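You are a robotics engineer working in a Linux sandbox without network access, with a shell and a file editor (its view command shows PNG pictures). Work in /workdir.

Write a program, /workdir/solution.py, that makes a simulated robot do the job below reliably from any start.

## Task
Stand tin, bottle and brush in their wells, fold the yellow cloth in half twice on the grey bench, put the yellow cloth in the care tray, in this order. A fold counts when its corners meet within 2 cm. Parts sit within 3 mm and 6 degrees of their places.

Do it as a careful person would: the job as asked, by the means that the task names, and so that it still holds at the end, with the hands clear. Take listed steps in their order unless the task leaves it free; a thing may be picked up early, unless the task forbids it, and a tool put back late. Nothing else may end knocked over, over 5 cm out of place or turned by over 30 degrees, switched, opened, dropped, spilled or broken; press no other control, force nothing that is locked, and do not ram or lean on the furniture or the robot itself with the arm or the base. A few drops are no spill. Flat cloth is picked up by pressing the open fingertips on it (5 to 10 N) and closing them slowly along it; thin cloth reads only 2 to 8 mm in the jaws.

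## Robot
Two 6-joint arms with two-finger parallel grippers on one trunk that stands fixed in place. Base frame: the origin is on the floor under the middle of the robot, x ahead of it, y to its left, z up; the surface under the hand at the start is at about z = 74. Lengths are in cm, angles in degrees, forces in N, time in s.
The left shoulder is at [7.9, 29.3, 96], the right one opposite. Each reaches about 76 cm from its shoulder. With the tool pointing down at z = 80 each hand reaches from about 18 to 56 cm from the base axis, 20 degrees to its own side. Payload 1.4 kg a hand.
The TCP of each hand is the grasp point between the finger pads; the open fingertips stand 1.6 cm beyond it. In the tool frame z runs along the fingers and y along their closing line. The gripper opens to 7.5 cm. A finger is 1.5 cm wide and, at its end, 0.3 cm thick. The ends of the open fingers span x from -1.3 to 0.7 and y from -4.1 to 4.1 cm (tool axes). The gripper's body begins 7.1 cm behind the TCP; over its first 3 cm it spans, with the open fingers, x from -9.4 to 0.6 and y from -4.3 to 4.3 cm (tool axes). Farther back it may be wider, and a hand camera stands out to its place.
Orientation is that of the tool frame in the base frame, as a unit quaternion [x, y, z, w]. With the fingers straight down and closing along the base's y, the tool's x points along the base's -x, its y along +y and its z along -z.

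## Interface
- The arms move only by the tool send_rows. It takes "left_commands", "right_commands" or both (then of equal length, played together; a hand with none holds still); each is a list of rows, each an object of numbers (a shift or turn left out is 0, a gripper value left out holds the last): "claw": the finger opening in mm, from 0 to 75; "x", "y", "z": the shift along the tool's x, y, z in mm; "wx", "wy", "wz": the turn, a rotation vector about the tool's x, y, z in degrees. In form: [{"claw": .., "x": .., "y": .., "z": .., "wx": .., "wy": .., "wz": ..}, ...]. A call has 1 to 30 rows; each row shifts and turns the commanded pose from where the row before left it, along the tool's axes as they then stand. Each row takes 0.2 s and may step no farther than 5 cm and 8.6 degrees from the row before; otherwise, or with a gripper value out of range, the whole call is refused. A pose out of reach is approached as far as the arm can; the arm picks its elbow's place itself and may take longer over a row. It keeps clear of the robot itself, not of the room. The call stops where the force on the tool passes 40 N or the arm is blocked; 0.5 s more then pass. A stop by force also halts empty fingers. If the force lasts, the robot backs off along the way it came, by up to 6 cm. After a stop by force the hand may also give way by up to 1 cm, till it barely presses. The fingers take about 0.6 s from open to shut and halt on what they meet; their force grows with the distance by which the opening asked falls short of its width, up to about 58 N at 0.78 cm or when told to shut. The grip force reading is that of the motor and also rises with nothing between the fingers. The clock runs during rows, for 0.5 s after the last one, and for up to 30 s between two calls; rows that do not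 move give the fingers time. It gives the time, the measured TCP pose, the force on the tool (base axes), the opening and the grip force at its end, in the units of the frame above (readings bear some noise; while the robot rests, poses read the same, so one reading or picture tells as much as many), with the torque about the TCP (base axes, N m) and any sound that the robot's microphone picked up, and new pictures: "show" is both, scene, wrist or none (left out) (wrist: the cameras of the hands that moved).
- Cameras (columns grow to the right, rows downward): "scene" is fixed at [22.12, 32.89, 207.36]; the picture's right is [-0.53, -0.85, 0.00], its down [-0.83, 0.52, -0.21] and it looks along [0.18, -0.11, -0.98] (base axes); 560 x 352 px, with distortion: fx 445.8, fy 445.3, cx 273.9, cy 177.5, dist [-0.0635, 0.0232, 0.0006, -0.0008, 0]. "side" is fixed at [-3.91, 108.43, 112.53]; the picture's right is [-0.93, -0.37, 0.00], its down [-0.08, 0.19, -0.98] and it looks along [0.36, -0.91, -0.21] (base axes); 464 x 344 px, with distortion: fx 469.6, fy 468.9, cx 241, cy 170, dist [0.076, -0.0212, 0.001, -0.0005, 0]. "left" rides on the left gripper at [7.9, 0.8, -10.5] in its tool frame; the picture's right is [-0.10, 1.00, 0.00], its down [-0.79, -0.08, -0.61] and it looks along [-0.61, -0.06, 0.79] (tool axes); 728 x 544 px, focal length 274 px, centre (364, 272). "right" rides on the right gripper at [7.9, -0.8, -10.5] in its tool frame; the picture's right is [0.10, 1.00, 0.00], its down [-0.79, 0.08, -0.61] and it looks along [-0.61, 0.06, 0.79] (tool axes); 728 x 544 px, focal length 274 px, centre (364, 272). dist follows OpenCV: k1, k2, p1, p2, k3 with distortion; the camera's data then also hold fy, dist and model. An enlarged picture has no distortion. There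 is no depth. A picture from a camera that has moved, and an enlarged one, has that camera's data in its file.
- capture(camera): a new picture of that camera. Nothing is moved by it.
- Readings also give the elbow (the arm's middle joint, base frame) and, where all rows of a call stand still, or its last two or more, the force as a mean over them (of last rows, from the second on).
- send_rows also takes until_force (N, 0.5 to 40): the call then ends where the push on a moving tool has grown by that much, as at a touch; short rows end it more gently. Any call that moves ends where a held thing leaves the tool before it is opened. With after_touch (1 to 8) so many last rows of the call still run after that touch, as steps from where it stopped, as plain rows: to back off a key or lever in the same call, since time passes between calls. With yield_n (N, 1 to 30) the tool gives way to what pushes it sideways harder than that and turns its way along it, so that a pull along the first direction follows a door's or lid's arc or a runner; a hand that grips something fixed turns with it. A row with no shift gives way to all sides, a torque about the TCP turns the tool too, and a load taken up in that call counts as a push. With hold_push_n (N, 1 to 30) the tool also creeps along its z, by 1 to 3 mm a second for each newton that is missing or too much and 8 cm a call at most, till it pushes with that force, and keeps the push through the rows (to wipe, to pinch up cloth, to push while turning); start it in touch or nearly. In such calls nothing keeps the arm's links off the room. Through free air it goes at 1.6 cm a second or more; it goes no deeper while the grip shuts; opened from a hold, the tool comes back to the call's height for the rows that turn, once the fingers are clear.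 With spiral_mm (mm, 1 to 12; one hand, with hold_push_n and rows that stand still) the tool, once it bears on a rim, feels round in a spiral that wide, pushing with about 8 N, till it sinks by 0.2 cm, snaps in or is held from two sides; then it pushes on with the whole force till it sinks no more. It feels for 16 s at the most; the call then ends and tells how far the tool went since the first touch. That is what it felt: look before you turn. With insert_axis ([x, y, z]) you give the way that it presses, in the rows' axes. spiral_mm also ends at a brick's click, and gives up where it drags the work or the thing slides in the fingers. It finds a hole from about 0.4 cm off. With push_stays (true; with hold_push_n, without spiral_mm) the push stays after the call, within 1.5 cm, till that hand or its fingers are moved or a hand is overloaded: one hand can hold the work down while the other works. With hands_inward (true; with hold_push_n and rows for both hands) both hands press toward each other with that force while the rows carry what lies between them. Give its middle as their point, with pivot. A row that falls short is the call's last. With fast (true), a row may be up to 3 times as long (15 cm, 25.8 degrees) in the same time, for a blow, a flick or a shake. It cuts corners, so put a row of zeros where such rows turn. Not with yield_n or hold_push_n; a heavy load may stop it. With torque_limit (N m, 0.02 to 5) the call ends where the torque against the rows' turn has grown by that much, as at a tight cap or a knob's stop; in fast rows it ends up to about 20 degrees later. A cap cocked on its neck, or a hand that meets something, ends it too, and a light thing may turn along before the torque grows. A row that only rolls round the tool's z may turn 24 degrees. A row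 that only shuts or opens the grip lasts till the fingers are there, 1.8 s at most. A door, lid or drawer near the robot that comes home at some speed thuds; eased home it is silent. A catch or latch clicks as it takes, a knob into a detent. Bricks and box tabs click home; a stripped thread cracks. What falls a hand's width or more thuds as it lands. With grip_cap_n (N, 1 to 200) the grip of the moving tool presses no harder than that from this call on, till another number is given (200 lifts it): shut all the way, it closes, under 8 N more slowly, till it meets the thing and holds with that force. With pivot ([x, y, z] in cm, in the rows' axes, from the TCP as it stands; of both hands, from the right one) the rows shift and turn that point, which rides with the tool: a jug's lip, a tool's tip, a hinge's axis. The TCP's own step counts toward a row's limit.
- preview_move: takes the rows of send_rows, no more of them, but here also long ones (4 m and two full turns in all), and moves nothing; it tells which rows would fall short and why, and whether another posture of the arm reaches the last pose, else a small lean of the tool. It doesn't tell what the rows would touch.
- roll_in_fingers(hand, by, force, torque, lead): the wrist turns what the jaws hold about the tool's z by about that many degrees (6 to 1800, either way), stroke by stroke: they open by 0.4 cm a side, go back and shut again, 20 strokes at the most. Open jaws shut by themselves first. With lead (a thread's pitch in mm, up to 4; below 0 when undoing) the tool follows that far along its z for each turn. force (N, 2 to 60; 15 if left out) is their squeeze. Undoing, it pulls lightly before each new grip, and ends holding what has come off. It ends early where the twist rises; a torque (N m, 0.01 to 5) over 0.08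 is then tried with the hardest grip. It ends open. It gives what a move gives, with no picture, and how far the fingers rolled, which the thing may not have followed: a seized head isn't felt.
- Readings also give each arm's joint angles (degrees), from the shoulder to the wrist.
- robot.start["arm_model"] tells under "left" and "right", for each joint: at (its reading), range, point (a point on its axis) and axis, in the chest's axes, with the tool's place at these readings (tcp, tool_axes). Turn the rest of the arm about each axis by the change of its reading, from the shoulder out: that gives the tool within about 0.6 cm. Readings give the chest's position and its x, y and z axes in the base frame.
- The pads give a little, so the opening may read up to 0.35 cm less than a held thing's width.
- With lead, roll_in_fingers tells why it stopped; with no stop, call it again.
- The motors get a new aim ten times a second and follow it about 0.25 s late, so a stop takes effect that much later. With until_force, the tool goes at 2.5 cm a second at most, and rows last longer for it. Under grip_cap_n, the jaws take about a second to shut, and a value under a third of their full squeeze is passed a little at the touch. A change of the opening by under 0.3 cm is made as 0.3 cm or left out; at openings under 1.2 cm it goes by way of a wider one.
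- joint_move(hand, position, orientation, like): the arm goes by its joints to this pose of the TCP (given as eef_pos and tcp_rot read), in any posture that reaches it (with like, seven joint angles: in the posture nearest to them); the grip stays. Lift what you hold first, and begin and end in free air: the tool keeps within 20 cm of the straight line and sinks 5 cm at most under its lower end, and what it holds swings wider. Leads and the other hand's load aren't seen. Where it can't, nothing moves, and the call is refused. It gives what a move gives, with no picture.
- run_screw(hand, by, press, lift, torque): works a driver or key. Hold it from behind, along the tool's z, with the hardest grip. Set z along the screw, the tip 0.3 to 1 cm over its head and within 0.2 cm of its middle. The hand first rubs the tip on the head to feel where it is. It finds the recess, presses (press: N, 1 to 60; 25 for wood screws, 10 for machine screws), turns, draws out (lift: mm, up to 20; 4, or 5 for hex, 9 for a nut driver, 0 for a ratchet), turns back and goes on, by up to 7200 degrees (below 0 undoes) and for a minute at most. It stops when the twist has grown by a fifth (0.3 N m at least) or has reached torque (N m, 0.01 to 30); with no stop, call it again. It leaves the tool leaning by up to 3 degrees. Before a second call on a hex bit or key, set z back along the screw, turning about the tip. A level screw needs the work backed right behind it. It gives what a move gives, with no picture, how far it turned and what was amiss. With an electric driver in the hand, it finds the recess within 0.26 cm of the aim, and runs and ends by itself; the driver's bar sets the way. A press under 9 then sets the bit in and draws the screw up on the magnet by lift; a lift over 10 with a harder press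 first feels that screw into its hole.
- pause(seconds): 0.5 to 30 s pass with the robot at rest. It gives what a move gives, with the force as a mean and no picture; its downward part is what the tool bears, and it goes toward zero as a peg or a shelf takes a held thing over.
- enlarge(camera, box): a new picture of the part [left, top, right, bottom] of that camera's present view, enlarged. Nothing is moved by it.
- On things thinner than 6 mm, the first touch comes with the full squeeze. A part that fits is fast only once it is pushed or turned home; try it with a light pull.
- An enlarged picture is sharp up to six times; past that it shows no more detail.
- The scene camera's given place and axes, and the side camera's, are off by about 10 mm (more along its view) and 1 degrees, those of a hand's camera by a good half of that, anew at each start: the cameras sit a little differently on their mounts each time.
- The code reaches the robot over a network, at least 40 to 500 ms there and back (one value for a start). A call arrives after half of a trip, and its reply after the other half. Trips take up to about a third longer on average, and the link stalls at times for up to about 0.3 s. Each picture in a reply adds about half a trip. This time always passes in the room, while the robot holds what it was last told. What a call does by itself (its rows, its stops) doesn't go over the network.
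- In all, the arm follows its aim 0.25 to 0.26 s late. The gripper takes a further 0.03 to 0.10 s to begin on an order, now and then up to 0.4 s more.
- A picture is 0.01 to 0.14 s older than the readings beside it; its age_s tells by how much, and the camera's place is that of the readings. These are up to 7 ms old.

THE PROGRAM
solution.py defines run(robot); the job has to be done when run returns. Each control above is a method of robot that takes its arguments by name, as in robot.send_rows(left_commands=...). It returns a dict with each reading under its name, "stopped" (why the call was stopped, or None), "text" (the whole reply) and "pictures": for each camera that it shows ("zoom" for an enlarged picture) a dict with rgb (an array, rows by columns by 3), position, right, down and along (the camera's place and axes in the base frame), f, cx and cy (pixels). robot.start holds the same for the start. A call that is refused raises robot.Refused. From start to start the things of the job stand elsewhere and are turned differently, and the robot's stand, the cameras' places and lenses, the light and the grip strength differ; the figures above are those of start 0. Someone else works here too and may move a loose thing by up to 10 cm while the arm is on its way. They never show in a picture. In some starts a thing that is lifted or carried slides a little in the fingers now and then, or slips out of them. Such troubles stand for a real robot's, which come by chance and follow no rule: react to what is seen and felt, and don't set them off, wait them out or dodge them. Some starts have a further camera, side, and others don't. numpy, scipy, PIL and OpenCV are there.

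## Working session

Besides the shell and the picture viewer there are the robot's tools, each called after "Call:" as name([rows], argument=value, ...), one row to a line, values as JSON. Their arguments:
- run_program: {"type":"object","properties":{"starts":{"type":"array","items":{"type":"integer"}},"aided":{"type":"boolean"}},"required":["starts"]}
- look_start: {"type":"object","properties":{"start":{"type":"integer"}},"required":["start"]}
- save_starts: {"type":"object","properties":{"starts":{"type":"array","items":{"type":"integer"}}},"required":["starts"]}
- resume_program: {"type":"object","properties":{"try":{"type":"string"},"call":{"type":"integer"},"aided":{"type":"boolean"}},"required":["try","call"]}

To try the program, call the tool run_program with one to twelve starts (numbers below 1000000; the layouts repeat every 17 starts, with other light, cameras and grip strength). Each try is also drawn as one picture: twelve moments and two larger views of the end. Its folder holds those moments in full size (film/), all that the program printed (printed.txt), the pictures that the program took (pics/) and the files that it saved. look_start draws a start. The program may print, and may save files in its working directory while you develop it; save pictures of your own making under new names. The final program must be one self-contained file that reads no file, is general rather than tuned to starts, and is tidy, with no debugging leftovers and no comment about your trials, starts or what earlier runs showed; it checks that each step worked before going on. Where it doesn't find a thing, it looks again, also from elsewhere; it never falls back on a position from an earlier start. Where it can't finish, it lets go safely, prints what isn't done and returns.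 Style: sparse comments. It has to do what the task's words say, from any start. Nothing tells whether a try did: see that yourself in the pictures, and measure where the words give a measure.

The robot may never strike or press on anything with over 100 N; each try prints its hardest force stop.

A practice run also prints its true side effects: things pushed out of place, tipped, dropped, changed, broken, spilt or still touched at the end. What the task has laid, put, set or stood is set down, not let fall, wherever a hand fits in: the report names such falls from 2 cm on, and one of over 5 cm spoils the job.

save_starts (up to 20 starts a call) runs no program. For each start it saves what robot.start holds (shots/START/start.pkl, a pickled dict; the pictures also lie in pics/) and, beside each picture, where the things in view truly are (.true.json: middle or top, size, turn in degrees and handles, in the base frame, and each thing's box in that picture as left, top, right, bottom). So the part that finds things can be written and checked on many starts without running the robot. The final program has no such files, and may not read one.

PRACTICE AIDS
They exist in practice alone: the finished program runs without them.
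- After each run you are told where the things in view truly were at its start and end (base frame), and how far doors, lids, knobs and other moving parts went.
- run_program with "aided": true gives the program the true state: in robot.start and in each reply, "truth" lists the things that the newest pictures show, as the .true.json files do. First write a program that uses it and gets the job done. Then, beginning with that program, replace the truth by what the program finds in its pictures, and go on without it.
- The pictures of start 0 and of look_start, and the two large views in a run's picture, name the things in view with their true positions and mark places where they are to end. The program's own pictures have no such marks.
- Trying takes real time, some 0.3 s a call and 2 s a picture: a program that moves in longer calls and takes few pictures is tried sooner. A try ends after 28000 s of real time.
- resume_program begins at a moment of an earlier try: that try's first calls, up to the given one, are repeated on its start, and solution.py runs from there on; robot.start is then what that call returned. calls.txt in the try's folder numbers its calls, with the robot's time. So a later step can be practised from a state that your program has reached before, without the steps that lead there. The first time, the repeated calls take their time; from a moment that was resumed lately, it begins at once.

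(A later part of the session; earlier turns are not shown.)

```bash
cd /workdir; cat src/h_cloth.py src/b_pictures.py src/c_tray.py; cat dev/build.sh dev/dbg.py dev/p2.py dev/psum.sh
```

```text
# ---------------------------------------------------------------- seeing the cloth and the bench

def outlines(view, mask, blocked, z):
    """The outlines of a mask's patches on a level, largest first, without their blocked parts."""
    mask = cv2.morphologyEx((mask & (view.hidden == 0)).astype(np.uint8), cv2.MORPH_OPEN, np.ones((3, 3), np.uint8))
    contours = cv2.findContours(mask, cv2.RETR_EXTERNAL, cv2.CHAIN_APPROX_NONE)[0]
    blocked = np.pad((view.hidden | blocked)[1:-1, 1:-1], 1, constant_values=1)
    blocked = cv2.dilate(blocked, np.ones((5, 5), np.uint8))
    patches = []
    for contour in sorted(contours, key=cv2.contourArea, reverse=True)[:5]:
        pixels = contour[blocked[contour[:, 0, 1], contour[:, 0, 0]] == 0, 0]
        points = view.on_level(pixels, z)
        points = points[(apply(inverse(view.pose), points)[:, 2] > 0) & (np.abs(points[:, :2] - (45, 15)) < 55).all(1)]
        if len(points) > 30:
            points[:, 2] = BENCH
            patches.append(points[np.unique(np.rint(points / 0.15), axis=0, return_index=True)[1]])
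    return patches


def cloth_patches(view, height=0.15):
    return outlines(view, is_yellow(view.rgb), False, BENCH + height)


def cloth_outline(view, height=0.15):
    return (cloth_patches(view, height) + [np.zeros((0, 3))])[0]


def fit_side(outline, start, end, width):
    """The straight part of an outline near a line, as a point and a direction, or None."""
    middle, along = (start + end) / 2, unit(end - start)
    across = np.cross(UP, along)
    run, off = (outline - middle) @ along, (outline - middle) @ across
    near = (np.abs(run) < norm(end - start) / 2) & (np.abs(off) < width)
    run, off = run[near], off[near]
    if len(run) < 12:
        return None
    slopes, offsets = np.mgrid[-0.3:0.31:0.02, -width:width:0.1].reshape(2, -1)
    votes = np.maximum(1 - ((off - slopes[:, None] * run - offsets[:, None]) / 0.35) ** 2, 0).sum(1)
    best = (votes * (1 - np.abs(slopes))).argmax()
    close = np.abs(off - slopes[best] * run - offsets[best]) < 0.4
    if close.sum() < 12 or np.ptp(run[close]) < 2:
        return None
    slope, offset = np.polyfit(run[close], off[close], 1)
    return middle + offset * across, unit(along + slope * across)


def crossing(first, second):
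    (point, along), (other, way) = first, second
    return point + along * np.cross(other - point, way)[2] / np.cross(along, way)[2]


def bench_edge(view, start, end, width):
    """The bench's edge near a line, as a point and a direction, or None."""
    cloth = cv2.dilate(is_yellow(view.rgb).astype(np.uint8), np.ones((7, 7), np.uint8))
    patches = outlines(view, (view.rgb.min(-1) > 0.52) | (cloth > 0), cloth, BENCH)
    return fit_side(patches[0], start, end, width) if patches else None


def cloth_corner(view, guess, outward, radius, height=0.15):
    """The cloth's outermost corner near a guess, or None."""
    outline = cloth_outline(view, height)
    near = outline[np.linalg.norm(outline - guess, axis=1) < radius]
    if len(near) < 15:
        return None
    corner = near[(near @ outward).argmax()]
    around = outline[np.linalg.norm(outline - corner, axis=1) < 2.5] - corner
    aside = around @ np.cross(UP, outward)
    return corner if aside.min() < -1 and aside.max() > 1 and (around @ outward).max() < 0.2 else None


class Sheet:
    """A four-sided outline. Its corners are near left, near right, far right and far left, seen along a bearing."""

    def __init__(self, outline, ahead=0.0):
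        box = cv2.boxPoints(cv2.minAreaRect(outline[:, :2].astype(np.float32))).astype(float)
        order = np.argsort([(bearing(corner - box.mean(0)) - 90 - ahead) % 360 for corner in box])
        box = np.c_[box, np.full(4, BENCH)][order]
        lines = list(zip(box, np.roll(box, -1, 0)))
        fits = [fit_side(outline, start, end, 2.0) for start, end in lines]
        sides, self.whole = [fit or (start, unit(end - start)) for fit, (start, end) in zip(fits, lines)], all(fits)
        self.corners = a, b, c, d = np.array([crossing(sides[k - 1], sides[k]) for k in range(4)])
        self.middle, self.outline = self.corners.mean(0), outline
        self.length, self.width = norm(b + c - a - d) / 2, norm(c + d - a - b) / 2
        self.right = unit(b + c - a - d)
        self.far = np.cross(UP, self.right)

    def measures(self, length, width, within):
        return self.whole and abs(self.length - length) < within and abs(self.width - width) < within
# ---------------------------------------------------------------- pictures

class View:
    """An undistorted picture, its colours scaled so that the bench is white, and its camera's pose."""

    def __init__(self, picture, pose):
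        rgb = cv2.GaussianBlur(np.asarray(picture["rgb"], np.float32), (0, 0), 0.8)
        self.rgb = rgb / self.white(rgb)
        self.focal, self.centre = picture["f"], np.array([picture["cx"], picture["cy"]])
        self.size = np.array(rgb.shape[1::-1])
        self.pose = pose
        self.hidden = np.zeros(rgb.shape[:2], np.uint8)

    @staticmethod
    def white(rgb):
        pixels = rgb[::4, ::4].reshape(-1, 3)
        pale = pixels[pixels.min(1) > 0.68 * pixels.max(1)]
        if len(pale) < 50:
            return np.float32(np.percentile(pixels, 90))
        level = pale.mean(1)
        return np.median(pale[level >= 0.7 * np.percentile(level, 97)], 0)

    def pixels(self, points, pose=None):
        """Where points lie in the picture; with a pose they are given in that frame."""
        to_camera = inverse(self.pose) if pose is None else inverse(self.pose) @ pose
        local = apply(to_camera, points)
        return local[..., :2] / np.maximum(local[..., 2:], 0.5) * self.focal + self.centre

    def on_level(self, pixels, z):
        pixels = np.asarray(pixels, float)
        rays = np.concatenate([(pixels - self.centre) / self.focal, np.ones(pixels.shape[:-1] + (1,))], -1)
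        rays = rays @ self.pose[:3, :3].T
        return self.pose[:3, 3] + rays * (z - self.pose[2, 3]) / rays[..., 2:]

    def shows(self, pixels):
        inside = ((pixels > 1) & (pixels < self.size - 2)).all(-1)
        index = np.clip(np.rint(pixels), 0, self.size - 1).astype(int)
        return inside & (self.hidden[index[..., 1], index[..., 0]] == 0)

    def colours(self, pixels):
        where = [pixels[..., 1], pixels[..., 0]]
        return np.stack([map_coordinates(self.rgb[..., k], where, order=1, mode="nearest") for k in range(3)], -1)

    def hide(self, points, pose):
        corners = np.clip(self.pixels(points, pose), -4000, 4000).astype(np.int32)
        cv2.fillConvexPoly(self.hidden, cv2.convexHull(corners), 1)


class Plan:
    """A view redrawn as seen from above; rows run along x and columns along y."""

    def __init__(self, view, low, high, z=BENCH, cell=0.2):
        self.low, self.cell = np.array(low, float), cell
        x, y = np.meshgrid(np.arange(low[0], high[0], cell), np.arange(low[1], high[1], cell), indexing="ij")
        self.places = np.stack([x, y], -1)
        pixels = view.pixels(np.stack([x, y, np.full_like(x, z)], -1))
        self.rgb, self.seen = view.colours(pixels), view.shows(pixels)

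    def place(self, row, column):
        return self.low + self.cell * np.stack([row, column], -1)


def is_brown(rgb):
    red, green, blue = np.moveaxis(rgb, -1, 0)
    return (red > 1.17 * green) & (blue > 0.62 * green) & (green < 0.75)


def is_green(rgb):
    red, green, _ = np.moveaxis(rgb, -1, 0)
    return (green > 1.2 * red) & (green < 0.8)


def is_yellow(rgb):
    red, green, blue = np.moveaxis(rgb, -1, 0)
    return (blue < 0.76 * green) & (red > 0.95 * green) & (green - blue > 1.7 * (red - green)) & (green > 0.25)


def edges(points, along, outward, contrast):
    """Rows of edge points: place, direction, outward side, and how the colour rises outward."""
    parts = np.broadcast_arrays(*(np.asarray(a, float) for a in (points, along, outward, contrast)))
    return np.concatenate(parts, -1)


def find_edges(view, pose, model, reach):
    """Looks across each model edge for the nearest strong step in colour."""
    points, along, outward, contrast = np.split(model, 4, axis=1)
    pixels = view.pixels(points, pose)
    normal = unit(view.pixels(points + 0.01 * along, pose) - pixels)[:, ::-1] * [1, -1]
    normal *= np.sign(((view.pixels(points + 0.01 * outward, pose) - pixels) * normal).sum(1))[:, None]
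    steps = np.arange(-reach - 0.5, reach + 0.6, 0.5)
    line = pixels[:, None] + normal[:, None] * steps[None, :, None]
    slope = np.gradient(view.colours(line), axis=1) * 2
    signed = np.einsum("nsc,nc->ns", slope, contrast)
    strength = np.where(contrast.any(1)[:, None], signed, np.linalg.norm(slope, axis=2) / 2)
    peak = (strength[:, 1:-1] >= strength[:, :-2]) & (strength[:, 1:-1] >= strength[:, 2:])
    merit = np.where(peak & view.shows(line)[:, 1:-1], strength[:, 1:-1], 0) / (1 + (steps[1:-1] / reach) ** 2)
    rows, best = np.arange(len(points)), merit.argmax(1) + 1
    before, top, after = (strength[rows, best + k] for k in (-1, 0, 1))
    offset = steps[best] + np.clip(0.25 * (before - after) / np.minimum(before - 2 * top + after, -1e-9), -0.5, 0.5)
    seen = view.shows(pixels)
    return pixels + normal * offset[:, None], normal, seen & (merit.max(1) > 0) & (top > 0.015), seen


class Fit:
    """A model's pose, refined until its edges lie on those of the picture."""

    def __init__(self, view, guess, model_from, doubt, reaches, pivot=np.zeros(3)):
        """model_from(eye) gives the edges seen from that place in the model's frame. doubt is the
        guess's uncertainty, as a turn about the pivot and a shift, both in the model's frame."""
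        change, prior = np.zeros(6), np.diag(1 / np.asarray(doubt, float) ** 2)
        for reach in reaches:
            pose = guess @ about(pivot, change)
            model = model_from(apply(inverse(pose), view.pose[:3, 3]))
            found, normal, usable, seen = find_edges(view, pose, model, reach)
            points, found, normal = model[usable, :3], found[usable], normal[usable]

            def misses(values):
                return ((view.pixels(points, guess @ about(pivot, values)) - found) * normal).sum(1)

            for scale in (reach / 2, reach / 3, reach / 4, reach / 5):
                miss = misses(change)
                slopes = np.array([(misses(change + 1e-3 * axis) - miss) / 1e-3 for axis in np.eye(6)]).T
                weight = 1 / (1 + (miss / scale) ** 2) ** 2 / max(scale, 1.0) ** 2
                self.information = slopes.T @ (slopes * weight[:, None])
                change = change - np.linalg.solve(self.information + prior, slopes.T @ (miss * weight) + prior @ change)
        self.pose, self.change = guess @ about(pivot, change), change
        self.hits = int((np.abs(misses(change)) < 0.35 * reaches[-1]).sum())
        self.share = self.hits / max(int(seen.sum()), 1)


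def circle(radius, count, middle=(0, 0)):
    normals = heading(np.arange(count) * 360 / count).T
    return normals * radius + middle, normals


def rectangle(half, spacing, middle=(0, 0)):
    points, normals = [], []
    for axis in (0, 1):
        run = np.linspace(-1, 1, int(2 * half[1 - axis] / spacing) + 2)[1:-1] * half[1 - axis]
        for sign in (-1, 1):
            normal = sign * np.eye(2)[axis]
            points.append(normal * half[axis] + run[:, None] * np.eye(2)[1 - axis] + middle)
            normals.append(np.tile(normal, (len(run), 1)))
    return np.concatenate(points), np.concatenate(normals)


def level_edges(shape, z, contrast):
    points, normals = shape
    zero = np.zeros(len(points))
    return edges(np.c_[points, zero + z], np.c_[-normals[:, 1], normals[:, 0], zero], np.c_[normals, zero], contrast)


def faces(shape, eye):
    return ((eye[:2] - shape[0]) * shape[1]).sum(1) > 0


def wall_outline(shape, foot, top, eye, contrast):
    """An upright wall's outline: its foot where it faces the eye, else its top."""
    return level_edges(shape, np.where(faces(shape, eye), foot, top), contrast)


# ---------------------------------------------------------------- the tray

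TRAY_HALF, TRAY_TOP, TRAY_FLOOR, WELL_WALL = (10.5, 18.0), 2.4, 0.6, 0.49
TIN_WELL, BOTTLE_WELL, BRUSH_WELL, CLOTH_BAY = (5.71, -10.53), (-4.0, -14.03), (-4.0, -7.41), (0.0, 7.2)
TO_BROWN, TO_PALE = (1.0, -1.0, 0.0), (-0.25, 0.35, 0.35)


def tray_edges(eye):
    model = [wall_outline(rectangle(TRAY_HALF, 0.8), 0, TRAY_TOP, eye, TO_PALE)]
    for outside in (0, 1):
        wall = outside * WELL_WALL
        for (points, normals), top in ((circle(2.89 + wall, 40, TIN_WELL), 1.33),
                                       (circle(1.68 + wall, 28, BOTTLE_WELL), 1.5),
                                       (rectangle((4.62 + wall, 1.72 + wall), 0.6, BRUSH_WELL), 1.3)):
            model.append(wall_outline((points, normals * (2 * outside - 1)), TRAY_FLOOR, top, eye, TO_BROWN))
    return np.concatenate(model)


def beyond_tray(tray, places):
    """How far places lie outside the tray's outline."""
    return (np.abs((places[..., :2] - tray[:2, 3]) @ tray[:2, :2]) - TRAY_HALF).max(-1)


def tray_pattern():
    """Points on and around the tray, with the weights of brown and of green at each."""
    grid = np.mgrid[-12.5:12.6:1.0, -20.5:20.6:1.0].reshape(2, -1).T
    inside = (np.abs(grid) < TRAY_HALF).all(1)
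    rims = np.concatenate([circle(3.15, 20, TIN_WELL)[0], circle(1.95, 12, BOTTLE_WELL)[0],
                           rectangle((4.85, 1.95), 1.0, BRUSH_WELL)[0]])
    points = np.r_[np.c_[grid, np.full(len(grid), 1.5)], np.c_[rims, np.full(len(rims), 1.3)]]
    return (points, np.r_[np.where(inside, 1.0, -3.0), np.zeros(len(rims))],
            np.r_[np.zeros(len(grid)), np.full(len(rims), 2.0)])


def tray_merit(view):
    """A function that tells how well a pose of the tray suits the colours in the view."""
    points, brown_weight, green_weight = tray_pattern()
    brown, green = is_brown(view.rgb), is_green(view.rgb)

    def merit(pose):
        pixels = view.pixels(points, pose)
        seen = view.shows(pixels)
        column, row = np.rint(pixels[seen]).astype(int).T
        return brown_weight[seen] @ brown[row, column] + green_weight[seen] @ green[row, column]

    return merit


def align_tray(view, guess, pivot, doubt):
    """A rough pose of the tray, by a narrowing search around the guess."""
    merit, best = tray_merit(view), np.zeros(6)
    scatter = np.random.default_rng(0).normal(size=(5, 400, 6)) * doubt
    for scale, changes in zip((1.0, 0.6, 0.35, 0.2, 0.12), scatter):
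        best = max(best + scale * np.r_[np.zeros((1, 6)), changes],
                   key=lambda change: merit(guess @ about(pivot, change)) - 2 * norm(change / doubt) ** 2)
    return guess @ about(pivot, best)


def search_tray(view):
    """The tray's rough pose, from a view of the whole bench."""
    plan = Plan(view, (15, -65), (85, 45), BENCH + 1.5, 0.5)
    brown = (is_brown(plan.rgb) & plan.seen).astype(np.float32)
    grid = np.moveaxis(np.mgrid[-24:24.1:0.5, -24:24.1:0.5], 0, -1)
    poses = []
    for yaw in range(-90, 90, 3):
        beyond = (np.abs(grid @ turn([0, 0, yaw])[:2, :2]) - TRAY_HALF).max(-1)
        pattern = np.where(beyond < 0, 1, np.where(beyond < 2.5, -2, 0)).astype(np.float32)
        match = cv2.filter2D(brown, -1, pattern, borderType=cv2.BORDER_CONSTANT)
        place = plan.place(*np.unravel_index(match.argmax(), match.shape))
        poses += [flat(*place, yaw), flat(*place, yaw + 180)]
    return max(poses, key=tray_merit(view))


#!/bin/bash
# usage: build.sh [extra dev file]
cd /workdir; cat src/*.py > solution.py
for f in "$@"; do cat $f >> solution.py; done
# ---- development aids
import pickle as _pk, time as _time, warnings as _w
_w.simplefilter('ignore')
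np.set_printoptions(precision=2, suppress=True, linewidth=220)
_T0 = _time.time()
def LOG(*a):
    with open('dbg.txt', 'a') as f: f.write(' '.join(map(str, a)) + '\n')
class Spy:
    def __init__(s, robot):
        s.r = robot; s.start = robot.start; s.Refused = robot.Refused; s.n = 0; s.truth = {t['name']: t for t in robot.start.get('truth', [])}; s.clock = 0
    def __getattr__(s, name):
        def call(**kw):
            t = _time.time(); r = getattr(s.r, name)(**kw); s.n += 1; s.last = r
            for x in r.get('truth', []): s.truth[x['name']] = x
            rows = max([len(v) for k, v in kw.items() if k.endswith('commands')] + [0])
            if rows and not r.get('stopped') and r['clock'] - s.clock < 0.2 * rows + 0.4: LOG('SHORT', [l[:200] for l in r['text'].split('\n') if 'row' in l])
            s.clock = r.get('clock', s.clock)
            hs = [h for h in ('left', 'right') if h + '_commands' in kw or kw.get('hand') == h]
            LOG('  #%d %s t=%.1f real=%.1f' % (s.n, name, s.clock, _time.time() - t), {k: (len(v) if k.endswith('commands') else v) for k, v in kw.items() if k not in ('position', 'orientation', 'like')},
                *['%s p=%s F=%s T=%s w=%.2f g=%.0f' % (h[0], r[h + '_eef_pos'], r[h + '_ft_force'], r[h + '_ft_torque'], r[h + '_grip_width'], r[h + '_gripper_force']) for h in hs], r.get('stopped') or '')
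            return r
        return call
_add = Arm.add_sighting
def _add2(self, read, camera, fit, guess, pivot):
    e = self.as_true(read, self.errors) @ self.camera_on_tool
    tcp = self.as_true(read, self.errors)[:3, 3]
    LOG('sighting', self.name, len(self.sightings), 'hits', fit.hits, 'share %.2f' % fit.share, 'predicted miss', change_of(tcp, camera @ inverse(e)))
    _add(self, read, camera, fit, guess, pivot)
Arm.add_sighting = _add2
def TW(rig):
    if not hasattr(rig, 'TW'):
        O = np.array(rig.robot.truth['care tray']['top']) + [0, -7.2, -0.6]
        rig.TW = rig.tray @ inverse(flat(O[0], O[1]))
    return rig.TW
def true_corners(rig):
    return apply(TW(rig), rig.robot.truth['yellow cloth']['own_corners'])
def zoom(rig, cam, P, half):
    P = apply(inverse(TW(rig)), P)
    if cam not in rig.robot.start['pictures']: return
    p = rig.robot.start['pictures'][cam]; q = np.array([p['right'], p['down'], p['along']]) @ (np.array(P) - p['position'])
    u = q[:2] / q[2] * p['f'] + [p['cx'], p['cy']]; H, W = p['rgb'].shape[:2]; a = half * p['f'] / q[2]; c = a * H / W
    u = np.clip(u, [a, c], [W - a, H - c])
    return rig.robot.enlarge(camera=cam, box=[int(u[0] - a), int(u[1] - c), int(u[0] + a), int(u[1] + c)])
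def tips(arm):
    return apply(arm.pose, [[0.1, s * (arm.opening / 2 + 0.15), 1.6] for s in (-1, 1)])
def setup(robot, arms='rl'):
    robot = Spy(robot); rig = Rig(robot)
    locate_tray(rig)
    if robot.truth: TW(rig)
    park(rig, rig.left)
    for arm in (rig.right, rig.left):
        if arm.name[0] in arms: survey(rig, arm)
        if arm is rig.right: park(rig, arm)
    return rig
def guarded(f):
    def run(robot):
        import traceback
        try: f(robot)
        except Unfinished as why: LOG('UNFINISHED', why)
        except Exception: LOG('UNFINISHED crash', traceback.format_exc())
    return run
def save_state(rig, name, **extra):
    import zlib, base64
    d = dict(arms=[dict(a.__dict__) for a in rig.arms], rig={k: v for k, v in rig.__dict__.items() if k not in ('robot', 'arms', 'left', 'right', 'overhead')}, extra=extra, truth=rig.robot.truth,
             overhead=(dict(rig.overhead[0], rgb=np.zeros_like(rig.overhead[0]['rgb'])), rig.overhead[1]), cams={c: dict(p, rgb=np.zeros_like(p['rgb'])) for c, p in rig.robot.start['pictures'].items()})
    open(name + '.state', 'w').write(base64.b64encode(zlib.compress(_pk.dumps(d))).decode())
    LOG('STATE', name, 'call', rig.robot.n, 'clock', rig.robot.clock, 'at', rig.left.read[:3, 3])
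def load_state(robot):
    import zlib, base64
    now = np.r_[robot.start['left_eef_pos'], robot.start['right_eef_pos']]
    d = min((_pk.loads(zlib.decompress(base64.b64decode(s))) for s in STATES), key=lambda d: norm(np.r_[d['arms'][0]['read'][:3, 3], d['arms'][1]['read'][:3, 3]] - now))
    rig = Rig.__new__(Rig); rig.__dict__.update(d['rig']); rig.robot = Spy(robot); rig.robot.start = dict(robot.start, pictures=d['cams']); rig.overhead = d['overhead']
    rig.robot.truth = {**d['truth'], **rig.robot.truth}
    rig.arms = rig.left, rig.right = Arm.__new__(Arm), Arm.__new__(Arm)
    for a, v in zip(rig.arms, d['arms']): a.__dict__.update(v)
    LOG('resumed, off by', np.r_[rig.left.read[:3, 3], rig.right.read[:3, 3]] - now)
    rig.note(robot.start)
    return rig, d['extra']
NAMES = dict(tin='green wax tin', bottle='leather cream bottle', brush='wooden polishing brush')
SHOTS = []; RIG = []
def true_part(rig, p):
    t = rig.robot.truth[NAMES[p.name]]; c = apply(TW(rig), t['centre'])
    return flat(c[0], c[1], t['yaw'] + 90 + bearing(TW(rig)[:3, 0]), c[2] - p.height / 2), t.get('tilt')
def true_tray(rig):
    t = rig.robot.truth['care tray']; return TW(rig) @ flat(*t['top'][:2], t['yaw'] + 90) @ flat(0, -7.2, 0, 0)
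_look = Rig.look
def _look2(rig, arm):
    view = _look(rig, arm); T = TW(rig)
    SHOTS.append(dict(n=rig.robot.n, tag=arm.name, cam=view.pose, tool=arm.pose, read=arm.read, opening=arm.opening, tray=rig.tray, TW=T, truth=dict(rig.robot.truth)))
    _pk.dump(SHOTS, open('shots.pkl', 'wb')); return view
Rig.look = _look2
def traced(name, show=lambda *a: ''):
    f = globals()[name]
    def g(*a, **k):
        r = f(*a, **k); LOG(name.upper(), show(r, *a)); return r
    globals()[name] = g
def _err(rig, p, pose):
    g, tilt = true_part(rig, p); return None if pose is None else (pose[:3, 3] - g[:3, 3]).round(2)
def _well(r, rig, view, p, pose, parts):
    g, tilt = true_part(rig, p); tr = (inverse(true_tray(rig) @ p.seat) @ g)[:3, 3]
    if r is None: return '%s MISSING tray true %s tilt %s' % (p.name, tr, tilt)
    m = inverse(r @ p.seat) @ pose; return '%s seen %s tilt %.1f true %s tilt %s err %s seated %s' % (p.name, m[:3, 3], np.degrees(np.arccos(m[2, 2])), tr, tilt, m[:3, 3] - tr, is_seated(p, pose, r))
traced('tray_behind', _well)
_sh = Part.seen_held
def _sh2(p, view, tool, held):
    r = _sh(p, view, tool, held)
    if r is None: LOG('HELD MISSING', p.name)
    elif norm((r - held)[:3, 3]) > 0.5: LOG('SLID', p.name, (r - held)[:3, 3])
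    return r
Part.seen_held = _sh2
traced('put_back', lambda r, rig, p, *a: p.name)
traced('spot', lambda r, rig, v, p, *a: '%s %s' % (p.name, _err(rig, p, r)))
traced('pick_up', lambda r, rig, p, *a: '%s %s w %.2f' % (p.name, None if r is None else _err(rig, p, rig.right.pose @ r), rig.right.opening))
traced('carry', lambda r, rig, p, *a: '%s %s' % (p.name, r))
traced('lower_into_well', lambda r, rig, p, *a: '%s %s' % (p.name, r[1]))
@guarded
def run(robot):
    rig = setup(robot, ''); survey(rig, rig.right); parts = make_parts()
    for p in parts: stand_in_well(rig, p, parts)
    LOG('DONE', [((inverse(true_tray(rig) @ p.seat) @ true_part(rig, p)[0])[:3, 3].round(1).tolist(), true_part(rig, p)[1]) for p in parts], (true_tray(rig) - rig.TW @ flat(*(np.array([t for t in robot.start['truth'] if t['name'] == 'care tray'][0]['top'][:2]) + [0, -7.2])))[:2, 3])
#!/bin/bash
for d in $(ls -d runs/$1_start* | sort -t t -k3 -n); do echo -n "${d#*start}: "; grep -E '^(DONE|UNF|SLID|PUT_BACK|PICK_UP.*None|(CARRY|LOWER).*False$|.*MISSING|[A-Za-z]*Error)|spiral|left the tool' $d/dbg.txt | sed -E 's/.*spiral.*/spiral/; s/.*t=([0-9.]*) real.*p=(\[[^]]*\]).*left the tool.*/SLIP \2/; s/ +/ /g; s/DONE.*\] \[/DONE tray [/' | cut -c1-90 | tr '\n' '|'; echo; done
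python3 - $1 <<'E'
import glob,re,sys,numpy as np
for n in ('tin','bottle','brush'):
    E=[];S=[];T=[]
    for f in glob.glob('runs/%s_start*/dbg.txt'%sys.argv[1]):
        for l in open(f):
            if l.startswith('TRAY_BEHIND '+n+' seen'):
                a=[np.array(x.split(),float) for x in re.findall(r'\[([^\]]*)\]',l)]; (E if a[1][2]>0.9 else S).append(a[2])
                if a[1][2]<0.1: T.append(a[1][:2])
    if E and S: print(n,len(E),np.mean(E,0).round(2),np.std(E,0).round(2),len(S),np.mean(S,0).round(2),np.std(S,0).round(2),'rest',np.mean(T,0).round(2))
E
```

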